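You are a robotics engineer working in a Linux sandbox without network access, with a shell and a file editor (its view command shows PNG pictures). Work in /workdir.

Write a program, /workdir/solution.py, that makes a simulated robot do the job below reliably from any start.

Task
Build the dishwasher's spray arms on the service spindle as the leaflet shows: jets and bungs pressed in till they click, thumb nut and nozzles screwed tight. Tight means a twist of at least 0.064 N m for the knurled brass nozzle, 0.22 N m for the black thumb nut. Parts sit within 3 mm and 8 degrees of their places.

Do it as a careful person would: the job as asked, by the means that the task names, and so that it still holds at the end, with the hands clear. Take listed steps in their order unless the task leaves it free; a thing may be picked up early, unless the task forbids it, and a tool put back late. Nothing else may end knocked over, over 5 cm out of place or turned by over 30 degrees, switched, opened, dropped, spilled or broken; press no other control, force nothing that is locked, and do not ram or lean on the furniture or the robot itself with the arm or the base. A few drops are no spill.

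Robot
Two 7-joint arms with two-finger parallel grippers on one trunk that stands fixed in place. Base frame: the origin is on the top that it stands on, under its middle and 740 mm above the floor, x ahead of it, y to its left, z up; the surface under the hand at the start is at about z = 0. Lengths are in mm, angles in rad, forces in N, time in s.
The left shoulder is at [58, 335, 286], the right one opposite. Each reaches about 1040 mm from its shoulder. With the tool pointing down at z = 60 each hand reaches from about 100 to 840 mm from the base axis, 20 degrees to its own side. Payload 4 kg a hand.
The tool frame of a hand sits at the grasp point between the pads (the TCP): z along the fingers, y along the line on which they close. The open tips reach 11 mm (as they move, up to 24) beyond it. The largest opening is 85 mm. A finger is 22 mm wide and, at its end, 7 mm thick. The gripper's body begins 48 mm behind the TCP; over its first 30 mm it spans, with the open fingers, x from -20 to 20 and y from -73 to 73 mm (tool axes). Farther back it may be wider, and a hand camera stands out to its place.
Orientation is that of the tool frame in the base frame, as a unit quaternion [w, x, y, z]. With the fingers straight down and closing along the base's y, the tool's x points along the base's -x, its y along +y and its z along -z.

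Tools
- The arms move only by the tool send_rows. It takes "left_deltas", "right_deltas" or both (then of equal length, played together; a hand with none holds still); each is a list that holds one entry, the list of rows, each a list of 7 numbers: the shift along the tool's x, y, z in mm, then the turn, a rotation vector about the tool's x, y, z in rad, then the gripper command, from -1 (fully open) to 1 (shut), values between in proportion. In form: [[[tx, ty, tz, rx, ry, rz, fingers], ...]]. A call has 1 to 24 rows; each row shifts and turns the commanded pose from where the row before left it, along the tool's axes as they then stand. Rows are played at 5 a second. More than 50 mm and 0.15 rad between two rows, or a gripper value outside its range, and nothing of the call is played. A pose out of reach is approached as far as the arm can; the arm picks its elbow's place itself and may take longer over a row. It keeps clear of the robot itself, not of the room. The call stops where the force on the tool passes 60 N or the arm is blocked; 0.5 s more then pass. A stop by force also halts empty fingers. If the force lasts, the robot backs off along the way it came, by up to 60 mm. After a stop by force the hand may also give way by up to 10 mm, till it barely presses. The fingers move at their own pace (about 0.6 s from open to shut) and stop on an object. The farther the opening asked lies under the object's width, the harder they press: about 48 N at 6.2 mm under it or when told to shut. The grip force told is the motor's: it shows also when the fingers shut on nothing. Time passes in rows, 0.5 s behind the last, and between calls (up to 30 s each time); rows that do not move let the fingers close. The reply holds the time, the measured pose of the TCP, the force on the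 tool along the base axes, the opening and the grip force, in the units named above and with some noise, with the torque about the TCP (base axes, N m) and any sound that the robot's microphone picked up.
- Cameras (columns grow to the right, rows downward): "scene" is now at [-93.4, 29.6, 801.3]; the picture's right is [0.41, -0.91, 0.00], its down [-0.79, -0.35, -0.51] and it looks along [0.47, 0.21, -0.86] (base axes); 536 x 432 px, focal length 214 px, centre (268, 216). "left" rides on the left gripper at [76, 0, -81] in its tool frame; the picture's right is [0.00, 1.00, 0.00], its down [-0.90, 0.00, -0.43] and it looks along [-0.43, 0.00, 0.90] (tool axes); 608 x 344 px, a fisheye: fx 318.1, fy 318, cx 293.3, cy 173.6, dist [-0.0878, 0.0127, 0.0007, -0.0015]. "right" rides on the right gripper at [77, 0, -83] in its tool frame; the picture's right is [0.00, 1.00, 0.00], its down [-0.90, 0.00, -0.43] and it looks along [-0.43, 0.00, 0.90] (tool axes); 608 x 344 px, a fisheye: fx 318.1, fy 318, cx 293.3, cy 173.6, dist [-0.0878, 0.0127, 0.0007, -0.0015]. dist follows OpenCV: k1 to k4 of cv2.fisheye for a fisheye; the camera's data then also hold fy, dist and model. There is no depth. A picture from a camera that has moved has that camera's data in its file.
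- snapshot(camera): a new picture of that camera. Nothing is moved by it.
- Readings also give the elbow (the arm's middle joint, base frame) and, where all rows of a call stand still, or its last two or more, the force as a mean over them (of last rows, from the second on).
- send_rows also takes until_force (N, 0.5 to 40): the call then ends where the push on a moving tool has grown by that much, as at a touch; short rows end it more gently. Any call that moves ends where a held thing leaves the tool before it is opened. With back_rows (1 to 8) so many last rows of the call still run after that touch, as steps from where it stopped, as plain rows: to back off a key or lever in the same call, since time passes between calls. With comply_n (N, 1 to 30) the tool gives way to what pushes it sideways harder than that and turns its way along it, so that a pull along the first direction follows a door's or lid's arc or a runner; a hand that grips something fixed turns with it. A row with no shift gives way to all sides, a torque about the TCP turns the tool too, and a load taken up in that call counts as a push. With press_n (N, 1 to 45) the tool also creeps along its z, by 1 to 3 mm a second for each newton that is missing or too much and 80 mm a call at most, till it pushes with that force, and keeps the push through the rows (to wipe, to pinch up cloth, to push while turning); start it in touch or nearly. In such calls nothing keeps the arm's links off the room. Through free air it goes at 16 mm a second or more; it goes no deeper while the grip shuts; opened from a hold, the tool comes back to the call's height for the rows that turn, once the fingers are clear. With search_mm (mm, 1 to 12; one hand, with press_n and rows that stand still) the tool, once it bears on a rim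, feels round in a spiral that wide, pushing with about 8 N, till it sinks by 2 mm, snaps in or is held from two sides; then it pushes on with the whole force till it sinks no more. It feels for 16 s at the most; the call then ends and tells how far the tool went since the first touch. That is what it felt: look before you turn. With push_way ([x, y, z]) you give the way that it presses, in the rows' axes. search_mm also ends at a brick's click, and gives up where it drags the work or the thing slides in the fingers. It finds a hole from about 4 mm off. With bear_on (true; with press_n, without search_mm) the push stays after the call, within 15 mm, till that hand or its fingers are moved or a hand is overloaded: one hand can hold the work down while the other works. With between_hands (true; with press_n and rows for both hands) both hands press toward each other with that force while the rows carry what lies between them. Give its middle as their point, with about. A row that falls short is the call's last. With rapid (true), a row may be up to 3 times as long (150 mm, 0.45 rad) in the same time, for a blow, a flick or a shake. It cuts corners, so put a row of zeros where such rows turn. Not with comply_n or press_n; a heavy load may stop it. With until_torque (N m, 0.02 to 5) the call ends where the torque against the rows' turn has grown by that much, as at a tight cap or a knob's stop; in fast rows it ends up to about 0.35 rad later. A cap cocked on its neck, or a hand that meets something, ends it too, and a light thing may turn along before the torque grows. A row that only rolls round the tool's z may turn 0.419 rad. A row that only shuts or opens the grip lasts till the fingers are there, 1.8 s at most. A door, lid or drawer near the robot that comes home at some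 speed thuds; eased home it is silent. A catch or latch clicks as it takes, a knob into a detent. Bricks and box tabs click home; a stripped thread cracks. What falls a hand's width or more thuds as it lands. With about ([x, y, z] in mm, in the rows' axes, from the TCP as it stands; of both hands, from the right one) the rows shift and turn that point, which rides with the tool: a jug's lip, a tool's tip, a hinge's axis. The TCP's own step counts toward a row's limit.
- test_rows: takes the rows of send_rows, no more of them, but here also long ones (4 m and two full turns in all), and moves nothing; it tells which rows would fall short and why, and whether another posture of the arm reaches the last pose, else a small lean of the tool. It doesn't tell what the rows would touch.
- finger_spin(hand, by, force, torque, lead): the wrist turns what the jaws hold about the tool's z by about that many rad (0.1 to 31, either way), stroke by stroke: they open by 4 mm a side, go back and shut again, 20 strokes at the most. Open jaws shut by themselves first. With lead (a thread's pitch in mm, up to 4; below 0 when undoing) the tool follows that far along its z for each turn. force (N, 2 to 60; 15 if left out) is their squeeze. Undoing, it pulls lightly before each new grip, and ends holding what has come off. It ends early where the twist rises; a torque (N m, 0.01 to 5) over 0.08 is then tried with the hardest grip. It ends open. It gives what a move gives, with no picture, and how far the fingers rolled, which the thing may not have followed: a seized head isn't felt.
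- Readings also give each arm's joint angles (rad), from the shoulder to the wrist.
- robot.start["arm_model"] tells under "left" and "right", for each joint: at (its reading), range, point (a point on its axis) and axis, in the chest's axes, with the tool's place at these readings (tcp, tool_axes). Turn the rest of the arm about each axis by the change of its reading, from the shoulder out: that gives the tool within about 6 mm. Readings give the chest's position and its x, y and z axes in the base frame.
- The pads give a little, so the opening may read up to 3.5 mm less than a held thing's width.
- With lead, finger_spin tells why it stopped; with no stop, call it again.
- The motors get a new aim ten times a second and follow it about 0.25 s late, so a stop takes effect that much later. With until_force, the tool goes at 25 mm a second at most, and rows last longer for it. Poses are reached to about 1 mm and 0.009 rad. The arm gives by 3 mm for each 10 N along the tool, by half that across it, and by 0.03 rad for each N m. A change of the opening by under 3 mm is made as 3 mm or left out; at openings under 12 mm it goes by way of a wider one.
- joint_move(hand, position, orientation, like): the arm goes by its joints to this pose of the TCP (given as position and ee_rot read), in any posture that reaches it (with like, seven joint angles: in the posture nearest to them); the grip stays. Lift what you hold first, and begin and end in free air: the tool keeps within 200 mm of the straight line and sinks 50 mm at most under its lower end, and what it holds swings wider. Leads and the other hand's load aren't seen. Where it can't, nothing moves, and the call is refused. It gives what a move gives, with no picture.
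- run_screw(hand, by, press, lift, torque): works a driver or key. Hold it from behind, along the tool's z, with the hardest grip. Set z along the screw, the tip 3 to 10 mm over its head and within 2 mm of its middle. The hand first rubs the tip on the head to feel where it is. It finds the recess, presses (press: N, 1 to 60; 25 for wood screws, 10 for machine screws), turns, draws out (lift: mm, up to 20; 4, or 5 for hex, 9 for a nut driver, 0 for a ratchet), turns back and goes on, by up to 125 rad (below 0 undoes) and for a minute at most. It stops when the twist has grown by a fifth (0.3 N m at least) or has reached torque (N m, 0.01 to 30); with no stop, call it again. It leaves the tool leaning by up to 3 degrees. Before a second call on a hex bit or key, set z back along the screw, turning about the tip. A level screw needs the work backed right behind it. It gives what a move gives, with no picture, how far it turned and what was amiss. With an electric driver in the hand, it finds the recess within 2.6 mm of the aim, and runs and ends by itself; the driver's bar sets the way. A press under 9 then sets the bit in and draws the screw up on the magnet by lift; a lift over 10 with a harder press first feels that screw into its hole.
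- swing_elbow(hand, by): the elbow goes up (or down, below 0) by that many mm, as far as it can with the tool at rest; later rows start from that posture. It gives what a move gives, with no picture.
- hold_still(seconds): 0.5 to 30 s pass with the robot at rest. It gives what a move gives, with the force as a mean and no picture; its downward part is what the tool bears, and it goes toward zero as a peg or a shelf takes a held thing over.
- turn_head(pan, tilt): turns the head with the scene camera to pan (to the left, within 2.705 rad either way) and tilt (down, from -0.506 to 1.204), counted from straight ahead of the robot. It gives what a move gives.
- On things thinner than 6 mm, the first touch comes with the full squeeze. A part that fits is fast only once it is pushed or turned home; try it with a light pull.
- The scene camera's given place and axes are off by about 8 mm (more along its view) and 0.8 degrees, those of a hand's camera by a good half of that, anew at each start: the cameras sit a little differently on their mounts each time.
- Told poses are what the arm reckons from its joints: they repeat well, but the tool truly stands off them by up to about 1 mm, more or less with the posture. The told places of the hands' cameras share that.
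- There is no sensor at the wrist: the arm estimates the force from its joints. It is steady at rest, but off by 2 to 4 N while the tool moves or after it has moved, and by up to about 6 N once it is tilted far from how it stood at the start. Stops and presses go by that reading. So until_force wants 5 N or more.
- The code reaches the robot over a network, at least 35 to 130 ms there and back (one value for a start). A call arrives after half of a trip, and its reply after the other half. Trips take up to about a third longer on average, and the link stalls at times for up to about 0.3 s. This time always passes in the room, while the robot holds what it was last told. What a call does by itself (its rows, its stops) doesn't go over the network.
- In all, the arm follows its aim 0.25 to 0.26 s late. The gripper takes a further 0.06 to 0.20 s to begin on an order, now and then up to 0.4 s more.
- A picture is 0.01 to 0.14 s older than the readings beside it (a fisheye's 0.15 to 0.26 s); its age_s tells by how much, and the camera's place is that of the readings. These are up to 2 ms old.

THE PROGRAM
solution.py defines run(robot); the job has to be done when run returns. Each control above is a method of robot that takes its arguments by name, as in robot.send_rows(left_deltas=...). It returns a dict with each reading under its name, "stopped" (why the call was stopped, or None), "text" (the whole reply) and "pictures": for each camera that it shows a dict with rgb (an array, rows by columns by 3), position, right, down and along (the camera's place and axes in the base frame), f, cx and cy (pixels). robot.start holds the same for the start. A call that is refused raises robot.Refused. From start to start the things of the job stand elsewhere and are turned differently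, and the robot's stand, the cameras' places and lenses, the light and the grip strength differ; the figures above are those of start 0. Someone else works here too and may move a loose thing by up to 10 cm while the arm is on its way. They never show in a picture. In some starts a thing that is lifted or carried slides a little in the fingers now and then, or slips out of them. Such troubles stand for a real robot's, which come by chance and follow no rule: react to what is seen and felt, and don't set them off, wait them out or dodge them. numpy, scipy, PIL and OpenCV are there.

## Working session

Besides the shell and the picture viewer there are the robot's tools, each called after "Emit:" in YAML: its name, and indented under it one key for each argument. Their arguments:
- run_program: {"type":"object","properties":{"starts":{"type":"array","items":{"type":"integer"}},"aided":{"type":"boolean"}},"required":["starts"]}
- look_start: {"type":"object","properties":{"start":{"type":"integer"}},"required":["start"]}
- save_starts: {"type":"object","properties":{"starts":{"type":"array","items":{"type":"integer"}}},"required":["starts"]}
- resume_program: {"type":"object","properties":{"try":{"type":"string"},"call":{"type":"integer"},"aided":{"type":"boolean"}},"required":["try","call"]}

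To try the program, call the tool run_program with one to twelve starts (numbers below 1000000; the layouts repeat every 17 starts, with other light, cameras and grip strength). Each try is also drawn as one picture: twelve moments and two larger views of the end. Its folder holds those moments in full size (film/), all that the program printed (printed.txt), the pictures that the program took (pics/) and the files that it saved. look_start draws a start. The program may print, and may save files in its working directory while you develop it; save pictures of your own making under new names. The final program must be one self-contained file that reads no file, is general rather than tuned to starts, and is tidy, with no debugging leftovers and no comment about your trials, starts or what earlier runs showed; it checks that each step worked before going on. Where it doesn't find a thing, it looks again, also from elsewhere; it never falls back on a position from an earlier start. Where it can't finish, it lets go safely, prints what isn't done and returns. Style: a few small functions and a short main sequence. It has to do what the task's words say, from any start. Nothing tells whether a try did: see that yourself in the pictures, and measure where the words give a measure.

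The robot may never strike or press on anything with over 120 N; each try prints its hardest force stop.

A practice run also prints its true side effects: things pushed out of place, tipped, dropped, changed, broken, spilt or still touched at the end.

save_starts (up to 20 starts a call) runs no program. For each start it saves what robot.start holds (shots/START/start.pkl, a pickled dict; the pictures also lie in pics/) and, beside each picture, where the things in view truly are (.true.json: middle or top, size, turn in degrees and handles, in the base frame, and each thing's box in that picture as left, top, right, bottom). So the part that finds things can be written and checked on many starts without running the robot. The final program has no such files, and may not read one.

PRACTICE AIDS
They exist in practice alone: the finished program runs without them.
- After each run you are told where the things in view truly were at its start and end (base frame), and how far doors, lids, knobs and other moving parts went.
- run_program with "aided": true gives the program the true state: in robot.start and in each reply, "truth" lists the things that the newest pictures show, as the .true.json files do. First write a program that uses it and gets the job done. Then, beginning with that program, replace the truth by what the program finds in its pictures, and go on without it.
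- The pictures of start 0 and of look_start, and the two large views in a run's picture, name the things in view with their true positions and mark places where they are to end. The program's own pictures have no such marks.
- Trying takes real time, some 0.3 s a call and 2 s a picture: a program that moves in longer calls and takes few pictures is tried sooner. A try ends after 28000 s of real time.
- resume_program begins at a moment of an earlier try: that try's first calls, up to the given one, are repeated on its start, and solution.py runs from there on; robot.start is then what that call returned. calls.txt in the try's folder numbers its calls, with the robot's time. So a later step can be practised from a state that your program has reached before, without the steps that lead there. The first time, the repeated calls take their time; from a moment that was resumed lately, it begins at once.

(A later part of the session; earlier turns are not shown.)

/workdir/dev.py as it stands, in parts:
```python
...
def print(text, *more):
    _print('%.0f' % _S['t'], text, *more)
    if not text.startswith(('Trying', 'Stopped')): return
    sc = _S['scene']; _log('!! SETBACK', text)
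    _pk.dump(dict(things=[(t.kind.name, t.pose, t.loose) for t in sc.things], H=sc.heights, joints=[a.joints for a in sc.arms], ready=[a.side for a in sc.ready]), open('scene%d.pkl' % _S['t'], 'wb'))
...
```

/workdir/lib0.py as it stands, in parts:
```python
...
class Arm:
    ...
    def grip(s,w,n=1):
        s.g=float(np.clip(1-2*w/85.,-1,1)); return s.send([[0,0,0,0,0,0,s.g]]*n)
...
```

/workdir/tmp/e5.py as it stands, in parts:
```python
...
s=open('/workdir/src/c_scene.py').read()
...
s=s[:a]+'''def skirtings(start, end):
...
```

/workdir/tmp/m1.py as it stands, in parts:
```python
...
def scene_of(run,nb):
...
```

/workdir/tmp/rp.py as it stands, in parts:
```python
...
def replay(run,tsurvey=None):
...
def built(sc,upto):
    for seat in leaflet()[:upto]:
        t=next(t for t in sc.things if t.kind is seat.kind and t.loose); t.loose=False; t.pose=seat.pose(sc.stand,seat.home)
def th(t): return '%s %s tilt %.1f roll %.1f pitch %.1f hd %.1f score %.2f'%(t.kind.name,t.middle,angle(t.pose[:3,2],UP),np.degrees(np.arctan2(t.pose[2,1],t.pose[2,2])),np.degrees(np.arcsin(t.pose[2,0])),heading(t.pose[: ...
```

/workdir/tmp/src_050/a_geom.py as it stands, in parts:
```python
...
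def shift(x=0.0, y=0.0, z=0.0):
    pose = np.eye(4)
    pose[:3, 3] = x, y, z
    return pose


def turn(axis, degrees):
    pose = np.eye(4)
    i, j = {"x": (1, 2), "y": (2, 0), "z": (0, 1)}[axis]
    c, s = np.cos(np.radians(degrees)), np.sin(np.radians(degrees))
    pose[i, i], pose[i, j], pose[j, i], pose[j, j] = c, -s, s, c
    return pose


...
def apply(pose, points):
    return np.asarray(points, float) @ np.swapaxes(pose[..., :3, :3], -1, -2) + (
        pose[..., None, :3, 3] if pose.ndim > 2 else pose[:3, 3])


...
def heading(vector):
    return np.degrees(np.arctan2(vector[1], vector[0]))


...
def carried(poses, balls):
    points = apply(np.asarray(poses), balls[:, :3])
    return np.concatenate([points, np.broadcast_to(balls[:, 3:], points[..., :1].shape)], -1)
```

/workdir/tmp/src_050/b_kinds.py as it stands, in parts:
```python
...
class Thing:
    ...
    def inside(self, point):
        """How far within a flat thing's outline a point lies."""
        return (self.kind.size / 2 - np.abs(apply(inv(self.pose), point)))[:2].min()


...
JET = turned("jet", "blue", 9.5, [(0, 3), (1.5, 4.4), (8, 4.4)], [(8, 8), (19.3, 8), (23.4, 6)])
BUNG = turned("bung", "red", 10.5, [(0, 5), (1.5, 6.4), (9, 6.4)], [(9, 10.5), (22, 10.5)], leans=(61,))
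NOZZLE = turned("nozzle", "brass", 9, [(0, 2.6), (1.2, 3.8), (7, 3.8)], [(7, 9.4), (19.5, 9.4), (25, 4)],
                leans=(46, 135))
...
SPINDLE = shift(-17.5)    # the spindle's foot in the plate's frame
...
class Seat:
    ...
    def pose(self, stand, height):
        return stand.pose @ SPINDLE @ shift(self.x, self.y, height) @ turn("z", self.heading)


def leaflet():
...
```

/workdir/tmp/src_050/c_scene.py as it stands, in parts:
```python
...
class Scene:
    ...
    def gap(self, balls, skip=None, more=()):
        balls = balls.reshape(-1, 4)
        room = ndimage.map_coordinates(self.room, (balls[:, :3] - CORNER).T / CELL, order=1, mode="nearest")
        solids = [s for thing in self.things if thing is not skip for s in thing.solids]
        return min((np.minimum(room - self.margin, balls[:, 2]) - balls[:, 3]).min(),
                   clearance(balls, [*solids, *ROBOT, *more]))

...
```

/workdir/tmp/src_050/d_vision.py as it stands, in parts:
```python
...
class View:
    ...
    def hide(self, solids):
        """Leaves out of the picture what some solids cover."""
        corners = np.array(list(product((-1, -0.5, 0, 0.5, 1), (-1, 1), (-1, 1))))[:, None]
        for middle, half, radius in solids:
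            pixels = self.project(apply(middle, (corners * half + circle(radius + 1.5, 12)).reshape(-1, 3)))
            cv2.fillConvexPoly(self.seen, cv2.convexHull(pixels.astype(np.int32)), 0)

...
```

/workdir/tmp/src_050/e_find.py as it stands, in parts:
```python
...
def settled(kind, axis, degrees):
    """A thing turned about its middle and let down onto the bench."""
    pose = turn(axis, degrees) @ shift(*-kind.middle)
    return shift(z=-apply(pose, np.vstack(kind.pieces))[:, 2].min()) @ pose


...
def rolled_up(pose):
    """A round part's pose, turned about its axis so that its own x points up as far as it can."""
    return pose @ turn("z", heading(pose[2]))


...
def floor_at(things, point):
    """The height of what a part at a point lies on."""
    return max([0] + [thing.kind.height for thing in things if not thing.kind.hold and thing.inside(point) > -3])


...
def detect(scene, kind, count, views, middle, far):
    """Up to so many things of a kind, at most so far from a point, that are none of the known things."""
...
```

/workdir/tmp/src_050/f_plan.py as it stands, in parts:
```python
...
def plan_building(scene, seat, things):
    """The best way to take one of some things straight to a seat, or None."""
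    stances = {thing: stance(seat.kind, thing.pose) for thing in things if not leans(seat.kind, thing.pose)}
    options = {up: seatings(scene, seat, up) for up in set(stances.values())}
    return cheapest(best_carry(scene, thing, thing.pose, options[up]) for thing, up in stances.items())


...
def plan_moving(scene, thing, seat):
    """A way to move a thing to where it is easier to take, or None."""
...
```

```bash
cd /workdir && cat src/g_look.py; cat tmp/snaps.py
```

```text
# ---------------------------------------------------------------- looking

OVERVIEW = [(340, 380, 0), (300, 700, 45), (560, 640, 30), (640, 330, 0), (580, 40, -20), (330, 60, -45)]
STOCK = {BIG_BLOCK: 1, SMALL_BLOCK: 1, WASH_ARM: 1, RINSE_ARM: 1,
         JET: 6, BUNG: 2, NOZZLE: 2, RING: 1, SLEEVE: 1, NUT: 1}


def look(arm):
    time.sleep(0.3)     # pictures lag behind the arm
    return View(arm, arm.robot.snapshot(camera=arm.side)["pictures"][arm.side])


def camera_over(point, height, side, lean=0):
    """Tool poses from which the hand's camera sees a point from a side, from above or leaning down to it."""
    over = shift(*point[:2]) @ turn("z", side) @ turn("y", lean) @ shift(z=height)
    return [over @ turn("y", tilt) @ shift(45) @ CAMERA_AHEAD for tilt in (0, -15, 15)]


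def overview(scene, arm):
    """Pictures of the bench before one arm, from above all that may stand on it."""
    views, mirror = [], np.sign(arm.shoulder[1])
    for x, y, a in OVERVIEW:
        if not scene.stand or abs(y * mirror - scene.stand.middle[1]) < 600:
            if scene.visit(arm, [shift(x, y * mirror, TALLEST + 55) @ turn("z", a * mirror) @ CAMERA_AHEAD]):
                views.append(look(arm))
    return views


def find_stand(scene, views):
    for spot in spots(PLATE, views, 0.6):
        pose, score = identify(PLATE, views, spot, [])
        if score > 0.3:
            ahead = heading(pose[:, 0]) + 180 * (pose[0, 0] < 0)
            scene.stand = Thing(PLATE, shift(*pose[:2, 3]) @ turn("z", ahead), loose=False)
            return scene.things.append(scene.stand)


def calibrate(scene, arm, views):
    """Learns how the camera sits on the hand from the stand's outline; returns the pictures that can be trusted."""
    stand, close = scene.stand, []
    out = unit((stand.middle - arm.shoulder) * [1, 1, 0])
    for side, height in ((135, 190), (45, 230), (-45, 190), (-135, 230)):
        if any(scene.visit(arm, camera_over(stand.middle - out * back, height, heading(out) + side))
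               for back in (0, 90, 170)):
            close.append(look(arm))
    if len(close) < 3:
        return []
    shares = {view: view.share(PLATE.colour) for view in views + close}
    pose = fit(PLATE, stand.pose, shares, (12, 8, 5, 3, 2, 1.5, 1.5), 0.02 if scene.ready else 50, 0.01, 0.01, arm)
    if match(PLATE, pose, shares) < 0.5:
        return []
    stand.pose = pose
    scene.ready.append(arm)
    return views + close


def survey(scene):
    """Finds the stand, the parts, and what else is in the way."""
    views = []
    for arm in scene.arms:
        arm.nudge(UP * max(TALLEST + 55 - arm.pose[2, 3], 0), 40)
    for arm in scene.arms:
        if not scene.stand or np.linalg.norm((scene.stand.middle - arm.shoulder)[:2]) < 830:
            scene.use(arm)
            wide = overview(scene, arm)
            if not scene.stand:
                find_stand(scene, wide)
            if scene.stand:
                scene.set_clutter(clutter(views + wide, scene.things))
                views += calibrate(scene, arm, wide)
    if not scene.ready:
        raise Setback("the stand is not to be seen")
    scene.set_clutter(clutter(views, scene.things))
    for view in views:
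        view.hide(scene.fixtures)
    for kind, count in STOCK.items():
        scene.things += detect(scene, kind, count, views, scene.stand.middle, np.inf)
    scene.set_clutter(clutter(views, scene.things))
    for kind, count in STOCK.items():
        if kind.hold:
            scene.lost += [Thing(kind, scene.stand.pose)] * (count - sum(thing.kind is kind for thing in scene.things))


def glance(scene, point, side, lean):
    """A picture of a place on the bench, by whichever arm gets there."""
    for arm in sorted(scene.ready, key=lambda arm: np.linalg.norm(point - arm.shoulder) + 300 * arm.parked):
        out = unit((point - arm.shoulder) * [1, 1, 0])
        scene.use(arm)
        arm.asked = FULL
        for height, along in product((200, 280), (0, 90, -90, 170)):
            if scene.visit(arm, camera_over(point + out * along, height, side + (0 if lean else heading(out)), lean)):
                arm.fingers(FULL)
                return [look(arm)]
    return []


def lookalikes(scene, kind):
    """The solids of known things that the colour does not tell from a kind."""
    return [s for thing in scene.things for s in thing.solids
            if thing.kind.colour == kind.colour or kind.colour == "grey" and thing.kind.colour in COLOURLESS]


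def seek(scene, lost):
    """Looks for a lost thing: near its last place, under the spray arms, and all over the bench."""
    kind, near = lost.kind, lost.middle
    looks = [(np.array([x, scene.stand.middle[1] + y, 0]), (60, -60), 0)
             for x, y in product((30, 230, 450), range(-400, 401, 200))]
    looks += [(apply(scene.stand.pose @ SPINDLE, [0, y, 0]), (155, 205), 40) for y in (70, -70)]
    looks.sort(key=lambda item: np.linalg.norm(item[0] - near))
    found, taken = [], []
    for place, sides, lean in [(near * [1, 1, 0], (60, -60), 0), *looks]:
        views = [view for side in sides for view in glance(scene, place, side + 10 * scene.whim(), lean)]
        taken += views
        views += lost.views
        for view in views:
            view.hide(scene.fixtures + lookalikes(scene, kind))
        for middle, far in (near, 15), (place, 110 if lean else 190):
            for thing in detect(scene, kind, 1, views, middle, far):
                if kind.round:      # a part on the move shows in another place in each picture
                    thing.score = max(thing.score, match_singly(kind, thing.pose, views, (8, 4, 3, 1.5)) - 0.17)
                found.append(thing)
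        if any(thing.score > 0.7 for thing in found):
            break
    else:
        found += glimpse(scene, kind, taken) if taken and kind.colour not in COLOURLESS else []
    if not found:
        raise Setback(f"a {kind.name} is not to be found")
    thing = max(found, key=lambda thing: thing.score)
    thing.sure = np.linalg.norm(thing.middle - near) < 3
    thing.astray = kind.round and not thing.sure
    scene.things.append(thing)
    scene.set_clutter(scene.heights * ~(covered(thing) & (scene.heights < 60)))


def follow(scene, thing, view):
    """Mends the place of a part that has crept or rolled on since it was found."""
    kind, close = thing.kind, {view: view.share(thing.kind.colour)}
    others = [s for other in scene.things if other.kind is kind and other is not thing for s in other.solids]
    for x, y, _ in spots(kind, [view]):
        way = (x, y) - thing.middle[:2]
        if np.linalg.norm(way) < 60 and clearance(np.array([x, y, 11, 3]), others) > 0:
            pose = fit(kind, shift(*way) @ thing.pose, close, (6, 4, 2, 1.5))
            if match(kind, pose, close) > 0.55:
                way = apply(pose, kind.middle) - thing.middle
                if np.linalg.norm(way) > 7:
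                    thing.pose, thing.views = shift(*way) @ thing.pose, ()
                return


def close_look(scene, arm, thing):
    """Mends a thing's pose by a picture from just above it."""
    view = look(arm)
    view.hide(scene.fixtures)
    if thing.astray:
        follow(scene, thing, view)
    kind, before = thing.kind, thing.pose
    close, views = {view: view.share(kind.colour)}, (*thing.views, view)
    if len(edges(view, close[view], kind, before, 1)[0]) < 20 or view.drowns(kind.colour, thing.middle):
        return
    pose = fit(kind, before, close, (6, 4, 2, 1.5))
    there = match(kind, pose, close) > 0.45
    if kind.round:
        there = there and (thing.sure or not lies_otherwise(scene, kind, pose, views))
        spin = Rotation.align_vectors([pose[:3, 2]], [before[:3, 2]])[0].as_matrix()
        pose = frame(apply(pose, kind.middle), spin) @ shift(*-thing.middle) @ before
    else:
        pose = fit(kind, pose, clearest(views, kind.colour, thing.middle, 6) or close, (6, 3, 1.5))
    if there and np.linalg.norm(apply(pose, kind.middle) - thing.middle) < (5 if kind.round else 3):
        thing.pose = pose
    elif not thing.sure:
        thing.gone, thing.views = True, (view,)
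        raise Setback(f"the {kind.name} does not lie as it did")


def lies_otherwise(scene, kind, pose, views):
    """Tells whether the pictures favour another attitude for a round part."""
    other, score = identify(kind, views, (*apply(pose, kind.middle)[:2], 0), scene.things)
    if other is None or len(views) < 2:
        return False
    tilt = angle(other[:3, 2], pose[:3, 2])
    if tilt > 150:
        return len(kind.pieces) > 1 and (abs(pose[2, 2]) < 0.5 or kind is NUT)
    return tilt > 15 and score > match(kind, pose, clearest(views, kind.colour, pose[:3, 3])) + 0.03


def has_slid(scene, arm):
    """Tells by a picture whether a small coloured part has slid along the finger pads."""
    view, kind = look(arm), arm.load.kind
    view.seen[:] = 1
    view.hide([s for thing in scene.things if thing.kind is kind and not thing.loose for s in thing.solids])
    share = ramp(view.share(kind.colour), 0, 0.3) * view.seen + (1 - view.seen) / 2
    slides, steps = np.arange(-12, 13), np.arange(-14, 15, 2)
    scores = np.zeros(len(slides))
    for i, slide in enumerate(slides):
        points, pixels, ways = outline(view, kind, arm.pose @ shift(slide) @ inv(arm.grip))
        between = np.abs(apply(inv(arm.pose), points)[:, 1]) < kind.width / 4
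        lines = pixels[between, None] + ways[between, None] * steps[:, None]
        scores[i] = np.mean(-np.sign(steps) * sample(share, lines))
    return scores.max() > scores[np.abs(slides) <= 3].max() + 0.05
# snaps.py run t0 t1 [out.png step]: the snapshots of a plain run between two times
import sys,glob,json,cv2,numpy as np
def snaps(run):
    calls=[l.split() for l in open(f'/workdir/runs/{run}/calls.txt')]
    sn=[(int(c[0]),float(c[1])) for c in calls if c[3]=='snapshot']
    fs=sorted((f for f in glob.glob(f'/workdir/runs/{run}/pics/*.json') if not f.split('/')[-1].startswith('000')),key=lambda f:int(f.split('/')[-1].split('_')[0]))
    return [(n,t,f,json.load(open(f))) for (n,t),f in zip(sn,fs)]
if __name__=='__main__':
    run,t0,t1=sys.argv[1],float(sys.argv[2]),float(sys.argv[3]); ims=[]
    for n,t,f,j in snaps(run):
        if t0<=t<=t1:
            p,a=np.array(j['position']),np.array(j['along']); g=p-a*p[2]/a[2]
            print(n,t,f.split('/')[-1],p.round(0),'looks at',g[:2].round(0))
            im=cv2.imread(f[:-4]+'png'); cv2.putText(im,'%s t%.0f'%(f.split('/')[-1][:-5],t),(60,20),0,.6,(0,255,255),2); ims.append(im)
    if len(sys.argv)>4:
        ims=ims[::int(sys.argv[5]) if len(sys.argv)>5 else 1][:12]
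        while len(ims)%3: ims.append(ims[0]*0)
        cv2.imwrite(sys.argv[4],cv2.resize(np.vstack([np.hstack(ims[i:i+3]) for i in range(0,len(ims),3)]),None,fx=.8,fy=.8,interpolation=cv2.INTER_AREA))
```

```bash
cd /workdir && python3 tmp/snaps.py 050_start178 1400 1800 tmp/s178.png 3 | head -50; cat tmp/m1.py; cat tmp/m6.py
```

```text
563 1416.7 619_left.json [427. -21. 311.] looks at [374. -44.]
566 1424.7 622_left.json [ 327. -200.  248.] looks at [347.  12.]
569 1429.6 625_left.json [ 171. -161.  176.] looks at [ 384. -169.]
577 1451.8 634_right.json [ 286. -218.  238.] looks at [501. -30.]
581 1464.8 638_right.json [177. 130. 137.] looks at [476. 103.]
584 1470.1 641_right.json [286.  -2. 176.] looks at [456. 128.]
592 1496.7 649_left.json [ 263. -100.  187.] looks at [358. -52.]
601 1508.6 658_left.json [432. -34. 311.] looks at [376. -51.]
604 1515.6 661_left.json [ 370. -198.  248.] looks at [322.   9.]
607 1546.3 665_left.json [443.  32. 248.] looks at [ 287. -109.]
610 1553.8 668_left.json [ 324. -182.  282.] looks at [341. -48.]
613 1588.9 671_left.json [460. -36. 282.] looks at [327. -64.]
616 1596.4 674_left.json [ 333. -157.  311.] looks at [ 336. -100.]
619 1636.2 678_left.json [384.  24. 311.] looks at [359. -27.]
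622 1646.4 681_left.json [ 348. -157.  311.] looks at [343. -99.]
625 1680.6 684_left.json [452.  21. 248.] looks at [ 281. -105.]
628 1687.2 687_left.json [ 368. -153.  311.] looks at [351. -98.]
631 1719.8 690_left.json [457. -29. 282.] looks at [328. -65.]
634 1725.4 694_left.json [ 401. -186.  248.] looks at [308.   5.]
637 1760.7 697_left.json [348.  60. 282.] looks at [340. -75.]
640 1768.7 700_left.json [ 412. -128.  311.] looks at [369. -89.]
# which resting places on the plate have a grip? m1.py run kind built n
from rp import *
run,kn,nb,N=sys.argv[1],sys.argv[2],int(sys.argv[3]),int(sys.argv[4]); kind=globals()[kn]
def scene_of(run,nb):
    f=f'/workdir/tmp/sc_{run}.pkl'
    if not os.path.exists(f):
        sc,_,_=replay(run); pickle.dump(([(t.kind.name,t.pose,t.loose) for t in sc.things],sc.heights,[a.side for a in sc.ready]),open(f,'wb'))
    th_,H,rd=pickle.load(open(f,'rb')); K={k.name:k for k in [PLATE,*STOCK]}
    sc=Scene([Arm(R,'left'),Arm(R,'right')]); sc.things=[Thing(K[n],p,l) for n,p,l in th_]; sc.stand=sc.things[0]; sc.set_clutter(H); sc.ready=[a for a in sc.arms if a.side in rd]
    for a in sc.arms: park(sc,a)
    built(sc,nb); sc.things=[t for t in sc.things if not (t.loose and sc.stand.inside(t.middle)>-20)]
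    return sc
def has_take(sc,t):
    return any(descent_to(sc,a,g,t.kind,t.pose,t) for g in sorted(moving_grips(t.kind,t.pose),key=lambda g:g.cost) for a in sc.ready)
if __name__=='__main__':
    sc=scene_of(run,nb); rng=np.random.default_rng(1); S=sc.stand.pose@SPINDLE; out=[]
    while len(out)<N:
        x,y,a=rng.uniform(-48,83),rng.uniform(-160,160),rng.uniform(0,360)
        t=Thing(kind,S@shift(x,y,8)@turn('z',a)@settled(kind,'y',-90))
        if clearance(carried(t.pose,kind.balls),sc.fixtures)<0: continue
        sc.things.append(t); ok=has_take(sc,t); sc.things.pop(); out.append((x,y,a,ok))
        pickle.dump(out,open(f'/workdir/tmp/map_{run}_{kn}.pkl','wb'))
    print(run,kn,'graspable',np.mean([o[3] for o in out]))
# random rests on the open bench: is there a plan?  m6.py run kind built n
from m1 import *
sc=scene_of(run,nb); sc.things=[t for t in sc.things if not t.loose]; seat=next(s for s in leaflet()[nb:] if s.kind is kind); rng=np.random.default_rng(2); y0=sc.stand.middle[1]
res={}; T0=time.time()
while sum(map(len,res.values()))<N and time.time()-T0<480:
    x,y,a=rng.uniform(20,560),y0+rng.uniform(-420,420),rng.uniform(0,360); tilt=rng.choice([*kind.leans,*kind.leans,90,180])
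    fl=floor_at(sc.things,np.array([x,y,0]))
    t=Thing(kind,rolled_up(shift(x,y,fl)@turn('z',a)@settled(kind,'y',tilt)))
    if fl or sc.gap(carried(shift(z=1)@t.pose,kind.balls))<-6 or sc.gap(np.array([x,y,40,30.]))<0: continue
    sc.things.append(t); t0=time.time(); c=plan_building(sc,seat,[t]) or plan_moving(sc,t,seat); t0=time.time()-t0
    if not c: print('  FAIL %.0f %.0f tilt %d hd %.0f take %s %.0fs'%(x,y,tilt,a,has_take(sc,t),t0),flush=True)
    res.setdefault(int(tilt),[]).append((bool(c),t0)); sc.things.pop()
print(run,kn,[a.side for a in sc.ready],{k:'%d/%d %.1fs'%(sum(o for o,_ in v),len(v),np.mean([t for _,t in v])) for k,v in res.items()})
```

View /workdir/tmp/s178.png

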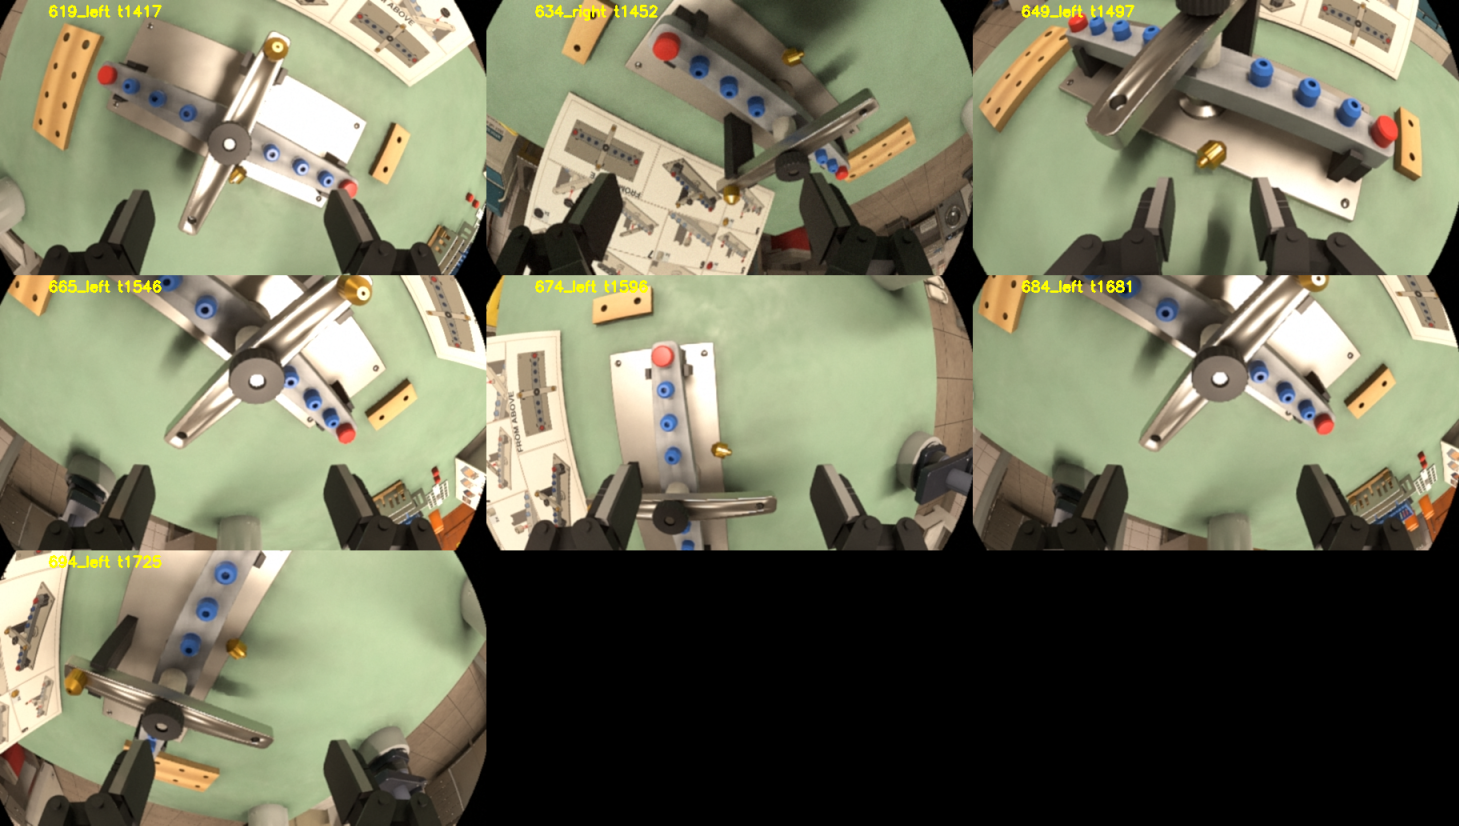

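```bash
cd /workdir && cat src/e_find.py
```

```text
# ---------------------------------------------------------------- finding things

PLAN = np.stack(np.meshgrid(np.arange(-100, 760, 2.0), np.arange(-800, 1100, 2.0), [0], indexing="ij"), -1)[:, :, 0]


def plan_of(kind, views, measure):
    """A measure of a kind's colour all over the bench, as seen from above."""
    level = PLAN + UP * (kind.height if kind.colour in MIRRORING else 11)
    total, weights = np.zeros(PLAN.shape[:2], np.float32), 0.02
    for view in views:
        pixels = view.project(level)
        seen = sample(view.seen, pixels)
        weight = seen * unit(view.pose[:3, 3] - level)[..., 2].astype(np.float32) ** 4
        total, weights = total + weight * measure(sample(view.share(kind.colour), pixels), seen), weights + weight
    return total / weights


def roundness(radius, plan, seen):
    """For each place of a plan: on how much of a circle round it the colour falls off sharply."""
    slopes, votes = np.dstack(np.gradient(plan)), 0
    for way in circle(1, 16)[:, :2].astype(np.float32):
        drop = ramp(slopes @ -way, 0, 0.15) * seen
        steps = [np.round(way * (radius + more) / -2).astype(int) for more in (-2, 0, 2)]
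        votes += np.max([np.roll(drop, step, (0, 1)) for step in steps], 0)
    return votes / 16


def likeness(kind, plan, a):
    """For each place of a plan: how much more colour lies on a kind's footprint than around it."""
    size = int(kind.span / 2) + 9
    body = np.zeros((2 * size + 1,) * 2, np.uint8)
    corners = apply(turn("z", a), np.vstack(kind.pieces))[:, 1::-1] / 2 + size
    cv2.fillConvexPoly(body, cv2.convexHull(corners.round().astype(np.int32)), 1)
    away = ndimage.distance_transform_edt(1 - body)
    rim = (away > 2) & (away < 7)
    return cv2.filter2D(plan, -1, body / body.sum() - rim / rim.sum())


def spots(kind, views, least=0.15):
    """Places (x, y, heading) at which the pictures look like a kind, best first."""
    headings = [0] if kind.round else np.arange(-90, 90, 5)
    if kind.round and kind.colour in COLOURLESS:     # the stand's plate can be as white or as black
        scores = [plan_of(kind, views, partial(roundness, kind.width / 2))]
    else:
        plan = plan_of(kind, views, lambda share, _: share)
        scores = [likeness(kind, plan, a) for a in headings]
    best = np.max(scores, 0)
    peaks = np.argwhere((best == ndimage.maximum_filter(best, int(kind.width / 2))) & (best > least))
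    return [(*PLAN[i, j, :2], headings[np.argmax([score[i, j] for score in scores])])
            for i, j in sorted(peaks, key=lambda peak: -best[tuple(peak)])]


def settled(kind, axis, degrees):
    """A thing turned about its middle and let down onto the bench."""
    pose = turn(axis, degrees) @ shift(*-kind.middle)
    return shift(z=-apply(pose, np.vstack(kind.pieces))[:, 2].min()) @ pose


def turned_over(kind):
    return shift(z=kind.height) @ turn("x", 180)


def rolled_up(pose):
    """A round part's pose, turned about its axis so that its own x points up as far as it can."""
    return pose @ turn("z", heading(pose[2]))


def leans(kind, pose):
    """Tells whether a part rests aslant, which is hard to read from pictures."""
    if not kind.round:
        return 0.1 < abs(pose[2, 1]) < 0.95
    return bool(kind.leans) and 0.3 < abs(pose[2, 2]) < 0.87


def stance(kind, pose):
    """1 for a part that stands upright, -1 for one upside down, 0 for one on its side."""
    return 0 if leans(kind, pose) else round(pose[2, 2])


def rests(kind, ground):
    """The ways a thing may have come to rest at a place."""
    if not kind.round:
        on_edge = [ground @ turn("y", taper) @ settled(kind, "x", 90) for taper in (-2, 0, 2) if kind.hold]
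        return [ground, *on_edge, *(ground @ settled(kind, "x", roll) for roll in kind.leans)]
    headed = len(kind.pieces) > 1
    return [ground] + [ground @ turned_over(kind)] * headed + [
        ground @ turn("z", a) @ settled(kind, "y", -tilt)
        for tilt, a in product((90, *kind.leans), range(0, 360 if headed else 180, 45))]


def floor_at(things, point):
    """The height of what a part at a point lies on."""
    return max([0] + [thing.kind.height for thing in things if not thing.kind.hold and thing.inside(point) > -3])


def clearest(views, colour, point, count=4):
    """The views that show a point best, each with its share of a colour."""
    rays = {view: view.pose[:3, 3] - point for view in views
            if sample(view.seen, view.project(point[None, None]))[0, 0] and not view.drowns(colour, point)}
    ranked = sorted(rays, key=lambda view: np.linalg.norm(rays[view]) / unit(rays[view])[2])
    return {view: view.share(colour) for view in ranked[:count]}


def match_singly(kind, pose, views, within=(4, 3, 1.5)):
    """How clearly a thing shows near a pose in the pictures, each taken by itself."""
    singles = [{view: share} for view, share in clearest(views, kind.colour, pose[:3, 3], 6).items()]
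    return np.mean([match(kind, fit(kind, pose, one, within), one) for one in singles] or 0)


def right_way_round(kind, pose, views):
    """A lying part's pose or its reverse, whichever the pictures favour one by one."""
    return max(pose, pose @ turned_over(kind), key=lambda p: match_singly(kind, p, views))


def right_way_up(kind, pose, views):
    """A spray arm's pose or the one turned over, whichever has the holes of its top where the pictures show them."""
    hole = np.vstack([circle(radius, 12) for radius in (1.5, 3, 4.5, 6)])

    def shown(pose, view, x):
        points = apply(pose, hole + [x, 0, kind.height])
        pixels, facing = view.project(points)[None], max(unit(view.pose[:3, 3] - points[0]) @ pose[:3, 2], 0)
        marks = np.log(sample(view.light, pixels) + 0.05).std() + sample(view.share("blue"), pixels).mean()
        return sample(view.seen, pixels).min() * facing * (marks - 0.12)

    holes = JET_HOLES if kind is WASH_ARM else NOZZLE_HOLES
    return max(pose, pose @ turned_over(kind), key=lambda p: sum(shown(p, view, x) for view in views for x in holes))


def collar_line(middle, views):
    """How dark a line the slanting views show where the collar of a thumb nut on its head would stand."""
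    arc = np.roll(circle(11.3, 48), 5, 0)[:11] + UP * 6.75
    arcs, depths = arc + np.outer(np.arange(-6, 6.1, 0.5), [1, 0, 0])[:, None], []
    for view in views:
        ray = view.pose[:3, 3] - middle
        if angle(ray, UP) > 18:
            pixels = view.project(middle + apply(turn("z", heading(ray)), arcs))
            light = np.log(sample(view.light, pixels) + 0.02).mean(1)
            depths.append(max((np.minimum(light[:-12], light[12:]) - light[6:-6]).max(), 0))
    return np.mean(depths or 0)


def doubt(kind, pose, views):
    """What speaks against a round part leaning, or standing on its head or on a narrow rim."""
    if pose[2, 2] < -0.8:
        return 0.2 - min(collar_line(apply(pose, kind.middle), views), 0.3) if kind is NUT else 0.1
    if pose[2, 2] > 0.8:
        return 0
    return max(0.6 - kind.height / kind.width, 0) + 0.03 * (abs(pose[2, 2]) > 0.3)


def rating(kind, pose, shares):
    """How likely a pose is; the slanting faces of a spray arm mirror the bench, so little of them need show."""
    score = match(kind, pose, shares)
    if kind.round:
        return score - doubt(kind, pose, shares)
    return max(score - 0.1, 0.42 + score / 4) if leans(kind, pose) else score


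def identify(kind, views, spot, things):
    """The best pose for a thing of a kind near a spot, and how clearly it shows there."""
    x, y, a = spot
    shares = clearest(views, kind.colour, np.array([x, y, 11.0]), 4 if kind.round else 8)
    if not shares:
        return None, 0
    within = (14, 8, 4, 2, 1.5) if not kind.round else (kind.width / 3, 4, 3, 1.5)
    fits = [(floor, fit(kind, pose, shares, within))
            for floor in {floor_at(things, point) for point in circle(12, 8) + [x, y, 0]}
            for pose in rests(kind, shift(x, y, floor) @ turn("z", a))]
    scores = [rating(kind, pose, shares) - 0.15 * (floor != floor_at(things, apply(pose, kind.middle)))
              for floor, pose in fits]
    pose, score = fits[np.argmax(scores)][1], max(scores)
    if not kind.hold:
        return pose, score
    if len(kind.pieces) > 1 and abs(pose[2, 2]) < 0.3 < score:
        pose = fit(kind, right_way_round(kind, pose, views), shares, (3, 1.5))
    leaning = fit(kind, pose, shares, within, rise=4, lean=20)
    sunk = -apply(leaning, np.vstack(kind.pieces))[:, 2].min()
    if sunk > 1:
        leaning = fit(kind, shift(z=sunk) @ leaning, shares, (3, 1.5))
    better = rating(kind, leaning, shares)
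    if angle(leaning[:3, 2], pose[:3, 2]) > (10 if kind.round else 1.5) and better > score + 0.12:
        pose, score = leaning, better
    if kind.round:
        return rolled_up(pose), score
    return pose if leans(kind, pose) else right_way_up(kind, pose, shares), score


def glimpse(scene, kind, views):
    """A coloured part of which too little shows under the wash arm to tell how it lies, in a list of one or none."""
    strip = np.stack(np.meshgrid(np.arange(-24, 25.0), np.arange(-120, 121.0), [PLATE.height + kind.width / 2]), -1)
    strip, votes, weights = apply(scene.stand.pose @ SPINDLE, strip[:, :, 0]), 0, 0.3
    for view in views:
        pixels = view.project(strip)
        seen = sample(view.seen, pixels)
        votes, weights = votes + seen * sample(view.share(kind.colour), pixels), weights + seen
    votes, weights = (ndimage.gaussian_filter(plan, kind.width / 4) for plan in (votes, weights))
    share = votes / weights
    x, y, _ = strip[np.unravel_index(share.argmax(), share.shape)]
    pose = rolled_up(shift(x, y, PLATE.height) @ settled(kind, "y", 90))
    return [Thing(kind, pose, score=0.44 + share.max() / 3)] if share.max() > 0.05 else []


def in_work_area(scene, x, y):
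    """Tells whether a place belongs to this job, rather than to the next one or to the leaflet."""
    i, j = np.round((np.array([x, y]) - CORNER[:2]) / CELL).astype(int)
    return abs(y - scene.stand.middle[1]) < 520 and scene.heights[i, j] < 100


def covered(thing):
    """The cells of the bench under a thing and just around it."""
    local = np.abs(apply(inv(thing.pose), FLOOR + thing.middle * UP) - thing.kind.middle)
    return (local < thing.kind.size / 2 + 12).all(-1)


def credible(scene, thing):
    """Any straight edge looks like a spray arm that is not flat, so that counts only where the bench was free."""
    return thing.kind.round or stance(thing.kind, thing.pose) or np.mean(scene.heights[covered(thing)] > 0) < 0.15


def detect(scene, kind, count, views, middle, far):
    """Up to so many things of a kind, at most so far from a point, that are none of the known things."""
    def free(x, y, others):
        solids = [s for t in others if t.loose or not kind.round or kind.colour in COLOURLESS for s in t.solids]
        return clearance(np.array([x, y, 12 if kind.round else 10, 3.0]), solids) > 0

    places = [(x, y, a) for x, y, a in spots(kind, views) if np.hypot(x - middle[0], y - middle[1]) < far
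              and in_work_area(scene, x, y) and free(x, y, scene.things)]
    candidates, found = [identify(kind, views, spot, scene.things) for spot in places[:count + 5]], []
    for pose, score in sorted(candidates, key=lambda pair: -pair[1]):
        thing = Thing(kind, pose, kind.hold > 0, tuple(views), score)
        if score > 0.45 and credible(scene, thing) and free(*thing.middle[:2], scene.things + found):
            found.append(thing)
    return found[:count]


def clutter(views, things):
    """How high something may stand on each cell of the bench, leaving out the known things."""
    benches = {view: cv2.erode(np.uint8((cv2.blur(view.share("any"), (3, 3)) < 0.3) * view.seen), np.ones((5, 5)))
               for view in views}
    heights, standing = np.zeros(FLOOR.shape[:2]), np.ones(FLOOR.shape[:2], bool)
    for thing in things:
        standing &= ~covered(thing)
    for z in np.arange(CELL / 2, TALLEST, CELL):
        for view, bench in benches.items():
            u, v = np.clip(view.project(FLOOR[standing] + UP * z), 0, np.subtract(bench.shape[::-1], 1)).astype(int).T
            standing[standing] = bench[v, u] == 0
        heights += standing * CELL
    heights = np.where(heights > CELL, heights, ndimage.grey_opening(heights, 3))
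    past_ends = np.sum(heights == 0, 0) < 10    # there is room for a hand, but no ground for a part
    return np.where(past_ends & np.any([sample(view.seen, view.project(FLOOR)) for view in views], 0), CELL, heights)
```

```bash
cd /workdir && cat > tmp/q1.py <<'E'
from rp import *
sc,view,meta=replay('050_start178')
print('stand',sc.stand.pose[:3,3],heading(sc.stand.pose[:,0]))
for t in sc.things:
    if t.kind is NOZZLE: print(th(t),'inside',sc.stand.inside(t.middle))
built(sc,13)
for v in [view(k) for k in (649,661,674,694)]: pass
for ks in (619,622),(649,),(658,661),(671,674),(690,694):
    V=[view(k) for k in ks]
    keep=sc.things; sc.things=[t for t in keep if t.kind is not NOZZLE]
    for v in V: v.hide(sc.fixtures)
    for t in detect(sc,NOZZLE,1,V,np.array([340,-62,17.]),30): print(ks,th(t),sc.stand.inside(t.middle))
    sc.things=keep
E
time python3 tmp/q1.py
```

```text
stand [407.93 -30.42  -0.  ] -0.03230064814668582
nozzle [167.64 -85.7    9.37] tilt 90.0 roll 180.0 pitch 90.0 hd 143.0 score 0.88 inside -172.7597028495792
nozzle [339.26 -61.81  17.4 ] tilt 90.0 roll 0.0 pitch 90.0 hd 161.0 score 0.76 inside -1.1535629291467444
(619, 622) nozzle [339.49 -61.66  17.41] tilt 90.0 roll -0.0 pitch 90.0 hd 160.4 score 0.70 -0.9197287248111934
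(649,) nozzle [338.87 -62.42  17.4 ] tilt 90.0 roll -180.0 pitch 90.0 hd -18.8 score 0.91 -1.5414051050889839
(658, 661) nozzle [339.34 -61.3   17.41] tilt 90.0 roll -0.0 pitch 90.0 hd 159.8 score 0.76 -1.0778975046693517
(671, 674) nozzle [339.55 -61.23  17.41] tilt 90.0 roll 0.0 pitch 90.0 hd 161.6 score 0.77 -0.8667903546245839
(690, 694) nozzle [340.82 -61.96  17.4 ] tilt 90.0 roll 180.0 pitch 90.0 hd 157.1 score 0.92 0.40365985477740196
real	0m25.861s
user	0m25.691s
sys	0m0.447s
```

```bash
cd /workdir && cat > tmp/q2.py <<'E'
# rests on the bench round the stand: is there a plan once the earlier parts are built?  q2.py run kind built n
from m1 import *
sc=scene_of(run,nb); sc.things=[t for t in sc.things if not t.loose]; seat=next(s for s in leaflet()[nb:] if s.kind is kind); rng=np.random.default_rng(3)
S=sc.stand.pose@SPINDLE; out=[]; T0=time.time()
while len(out)<N and time.time()-T0<130:
    x,y,a=rng.uniform(-130,150),rng.uniform(-200,200),rng.uniform(0,360)
    p=apply(S,[x,y,0]); ins=sc.stand.inside(p)
    if not -70<ins<0 or (ins<-25 and abs(y)>70): continue
    att=settled(kind,'y',-90) if kind in (JET,NOZZLE) else np.eye(4) if kind is not BUNG else settled(kind,'y',-90)
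    t=Thing(kind,rolled_up(shift(p[0],p[1],floor_at(sc.things,p))@turn('z',a)@att))
    if not floor_at(sc.things,p) and ins>-kind.width/2: continue
    if sc.gap(carried(shift(z=1)@t.pose,kind.balls))<-6: continue
    sc.things.append(t); c=plan_building(sc,seat,[t]); how='direct' if c else 'move' if (c:=plan_moving(sc,t,seat)) else 'NONE'; sc.things.pop()
    out.append((x,y,ins,how,c.grip.entry if c else 0))
print(run,kn,len(out),'direct',sum(o[3]=='direct' for o in out),'move',sum(o[3]=='move' for o in out))
for o in sorted(out):
    if o[3]=='NONE' or o[4]: print('   x %.0f y %.0f inside %.0f %s entry %d'%o)
E
(python3 tmp/q2.py 050_start178 NOZZLE 13 80; python3 tmp/q2.py 050_start178 NUT 12 80;  python3 tmp/q2.py 050_start178 JET 6 80) > tmp/q2a.txt 2>&1 &
(python3 tmp/q2.py 050_start176 NOZZLE 13 80; python3 tmp/q2.py 050_start176 NUT 12 80; python3 tmp/q2.py 050_start176 JET 6 80) > tmp/q2b.txt 2>&1; wait; cat tmp/q2a.txt tmp/q2b.txt
```

```text
050_start178 NOZZLE 31 direct 10 move 21
   x -95 y -8 inside -45 move entry 50
   x -83 y 5 inside -33 move entry 50
   x -77 y 1 inside -27 move entry 50
   x 5 y -163 inside -1 move entry 50
050_start178 NUT 36 direct 32 move 4
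   x -93 y -8 inside -43 move entry 25
   x -83 y 5 inside -33 move entry 25
   x -77 y 1 inside -27 move entry 50
   x -73 y 14 inside -23 move entry 25
050_start178 JET 53 direct 27 move 26
   x 5 y -163 inside -1 move entry 50
050_start176 NOZZLE 44 direct 11 move 33
   x -111 y -39 inside -61 move entry 50
   x -95 y -8 inside -45 move entry 50
   x -93 y -8 inside -43 move entry 50
   x -83 y 5 inside -33 move entry 50
   x -77 y 1 inside -27 move entry 50
   x -73 y 14 inside -23 move entry 50
   x 5 y -163 inside -1 move entry 50
050_start176 NUT 73 direct 65 move 6
   x -106 y -17 inside -56 move entry 50
   x -95 y -8 inside -45 move entry 25
   x -93 y -8 inside -43 move entry 25
   x -87 y -17 inside -37 move entry 50
   x -73 y 14 inside -23 move entry 25
   x -68 y -61 inside -18 NONE entry 0
   x -52 y -64 inside -2 NONE entry 0
   x -50 y -4 inside -0 move entry 50
050_start176 JET 72 direct 32 move 40
   x 5 y -163 inside -1 move entry 50
```

```bash
cd /workdir && awk '{print $1,$2,$4}' runs/050_start175/calls.txt | awk '{c[$3]++; if ($3!="joint_move" && $3!="send_rows" && $3!="snapshot") print}' | head -5; python3 tmp/snaps.py 050_start175 0 3100 | awk '{print $2}' | tr '\n' ' ' | cut -c1-2500
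```

```text
1137 2481.8 finger_spin
1138 2542.6 finger_spin
1139 2609.0 finger_spin
1140 2620.8 finger_spin
1167 2734.3 finger_spin
17.3 19.9 23.1 25.8 28.3 31.9 39.6 44.1 49.0 54.2 64.2 68.1 70.7 74.2 81.9 86.8 91.9 97.9 125.2 160.9 222.5 245.2 284.4 301.3 340.8 357.9 394.8 404.4 412.1 427.3 434.0 441.6 446.6 452.6 458.8 465.1 470.9 478.1 485.2 491.8 496.5 504.8 510.1 516.2 522.5 535.0 551.4 557.9 564.0 570.4 583.6 595.5 604.9 619.7 624.5 629.5 636.1 642.4 657.1 663.5 671.3 678.9 686.2 691.1 697.8 705.2 714.2 722.3 728.6 736.1 742.1 754.2 761.8 767.3 776.1 784.1 797.0 822.7 831.0 838.1 845.9 860.0 870.1 879.6 895.4 900.2 905.1 912.7 919.5 934.4 942.5 948.5 954.3 964.0 969.1 976.9 986.1 995.2 1004.4 1012.8 1020.6 1027.3 1032.0 1041.8 1049.8 1056.1 1063.4 1078.5 1086.5 1092.8 1099.2 1114.4 1124.8 1134.5 1148.6 1153.8 1159.0 1166.5 1172.3 1186.0 1195.9 1202.2 1205.9 1212.0 1217.9 1225.7 1232.4 1238.1 1245.2 1254.2 1262.4 1266.8 1279.1 1287.4 1293.2 1299.5 1305.8 1319.2 1336.9 1344.9 1351.8 1358.6 1370.4 1379.0 1390.0 1408.2 1412.7 1417.5 1424.7 1432.6 1453.9 1460.2 1466.4 1469.9 1478.1 1484.9 1492.6 1501.8 1510.7 1517.6 1525.0 1533.1 1539.2 1552.7 1559.9 1565.1 1573.3 1583.3 1603.9 1628.5 1641.6 1649.5 1656.4 1665.4 1675.5 1687.2 1696.9 1714.3 1720.4 1725.6 1734.6 1742.8 1757.9 1765.6 1770.5 1774.8 1782.6 1789.0 1796.0 1803.3 1810.8 1817.5 1837.3 1850.7 1892.3 1935.9 1954.5 2015.6 2021.9 2028.5 2034.8 2045.5 2070.6 2090.6 2120.1 2154.4 2176.6 2210.6 2224.4 2262.5 2281.6 2320.8 2352.1 2394.3 2631.3 2653.2 2780.9 2798.2 2849.6 2856.5 2863.5 2882.5 
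```

```bash
cd /workdir && python3 tmp/snaps.py 050_start175 390 430 tmp/s175a.png 1; python3 tmp/snaps.py 050_start175 1795 1900 tmp/s175b.png 1
```

```text
183 394.8 217_right.json [248. 132. 123.] looks at [333. 230.]
188 404.4 223_right.json [271. 301. 312.] looks at [304. 253.]
191 412.1 226_right.json [463. 232. 249.] looks at [253. 215.]
197 427.3 233_left.json [242. 191. 237.] looks at [502.  69.]
793 1796.0 858_left.json [440. 408. 248.] looks at [456. 197.]
796 1803.3 861_left.json [532. 219. 310.] looks at [483. 249.]
799 1810.8 864_left.json [316. 178. 248.] looks at [188.  13.]
802 1817.5 867_left.json [233. -70. 248.] looks at [228. 140.]
808 1837.3 873_right.json [213. 112. 140.] looks at [277. 189.]
817 1850.7 882_right.json [445. -78. 183.] looks at [280. 118.]
836 1892.3 902_right.json [237. 228. 153.] looks at [176. 268.]
```

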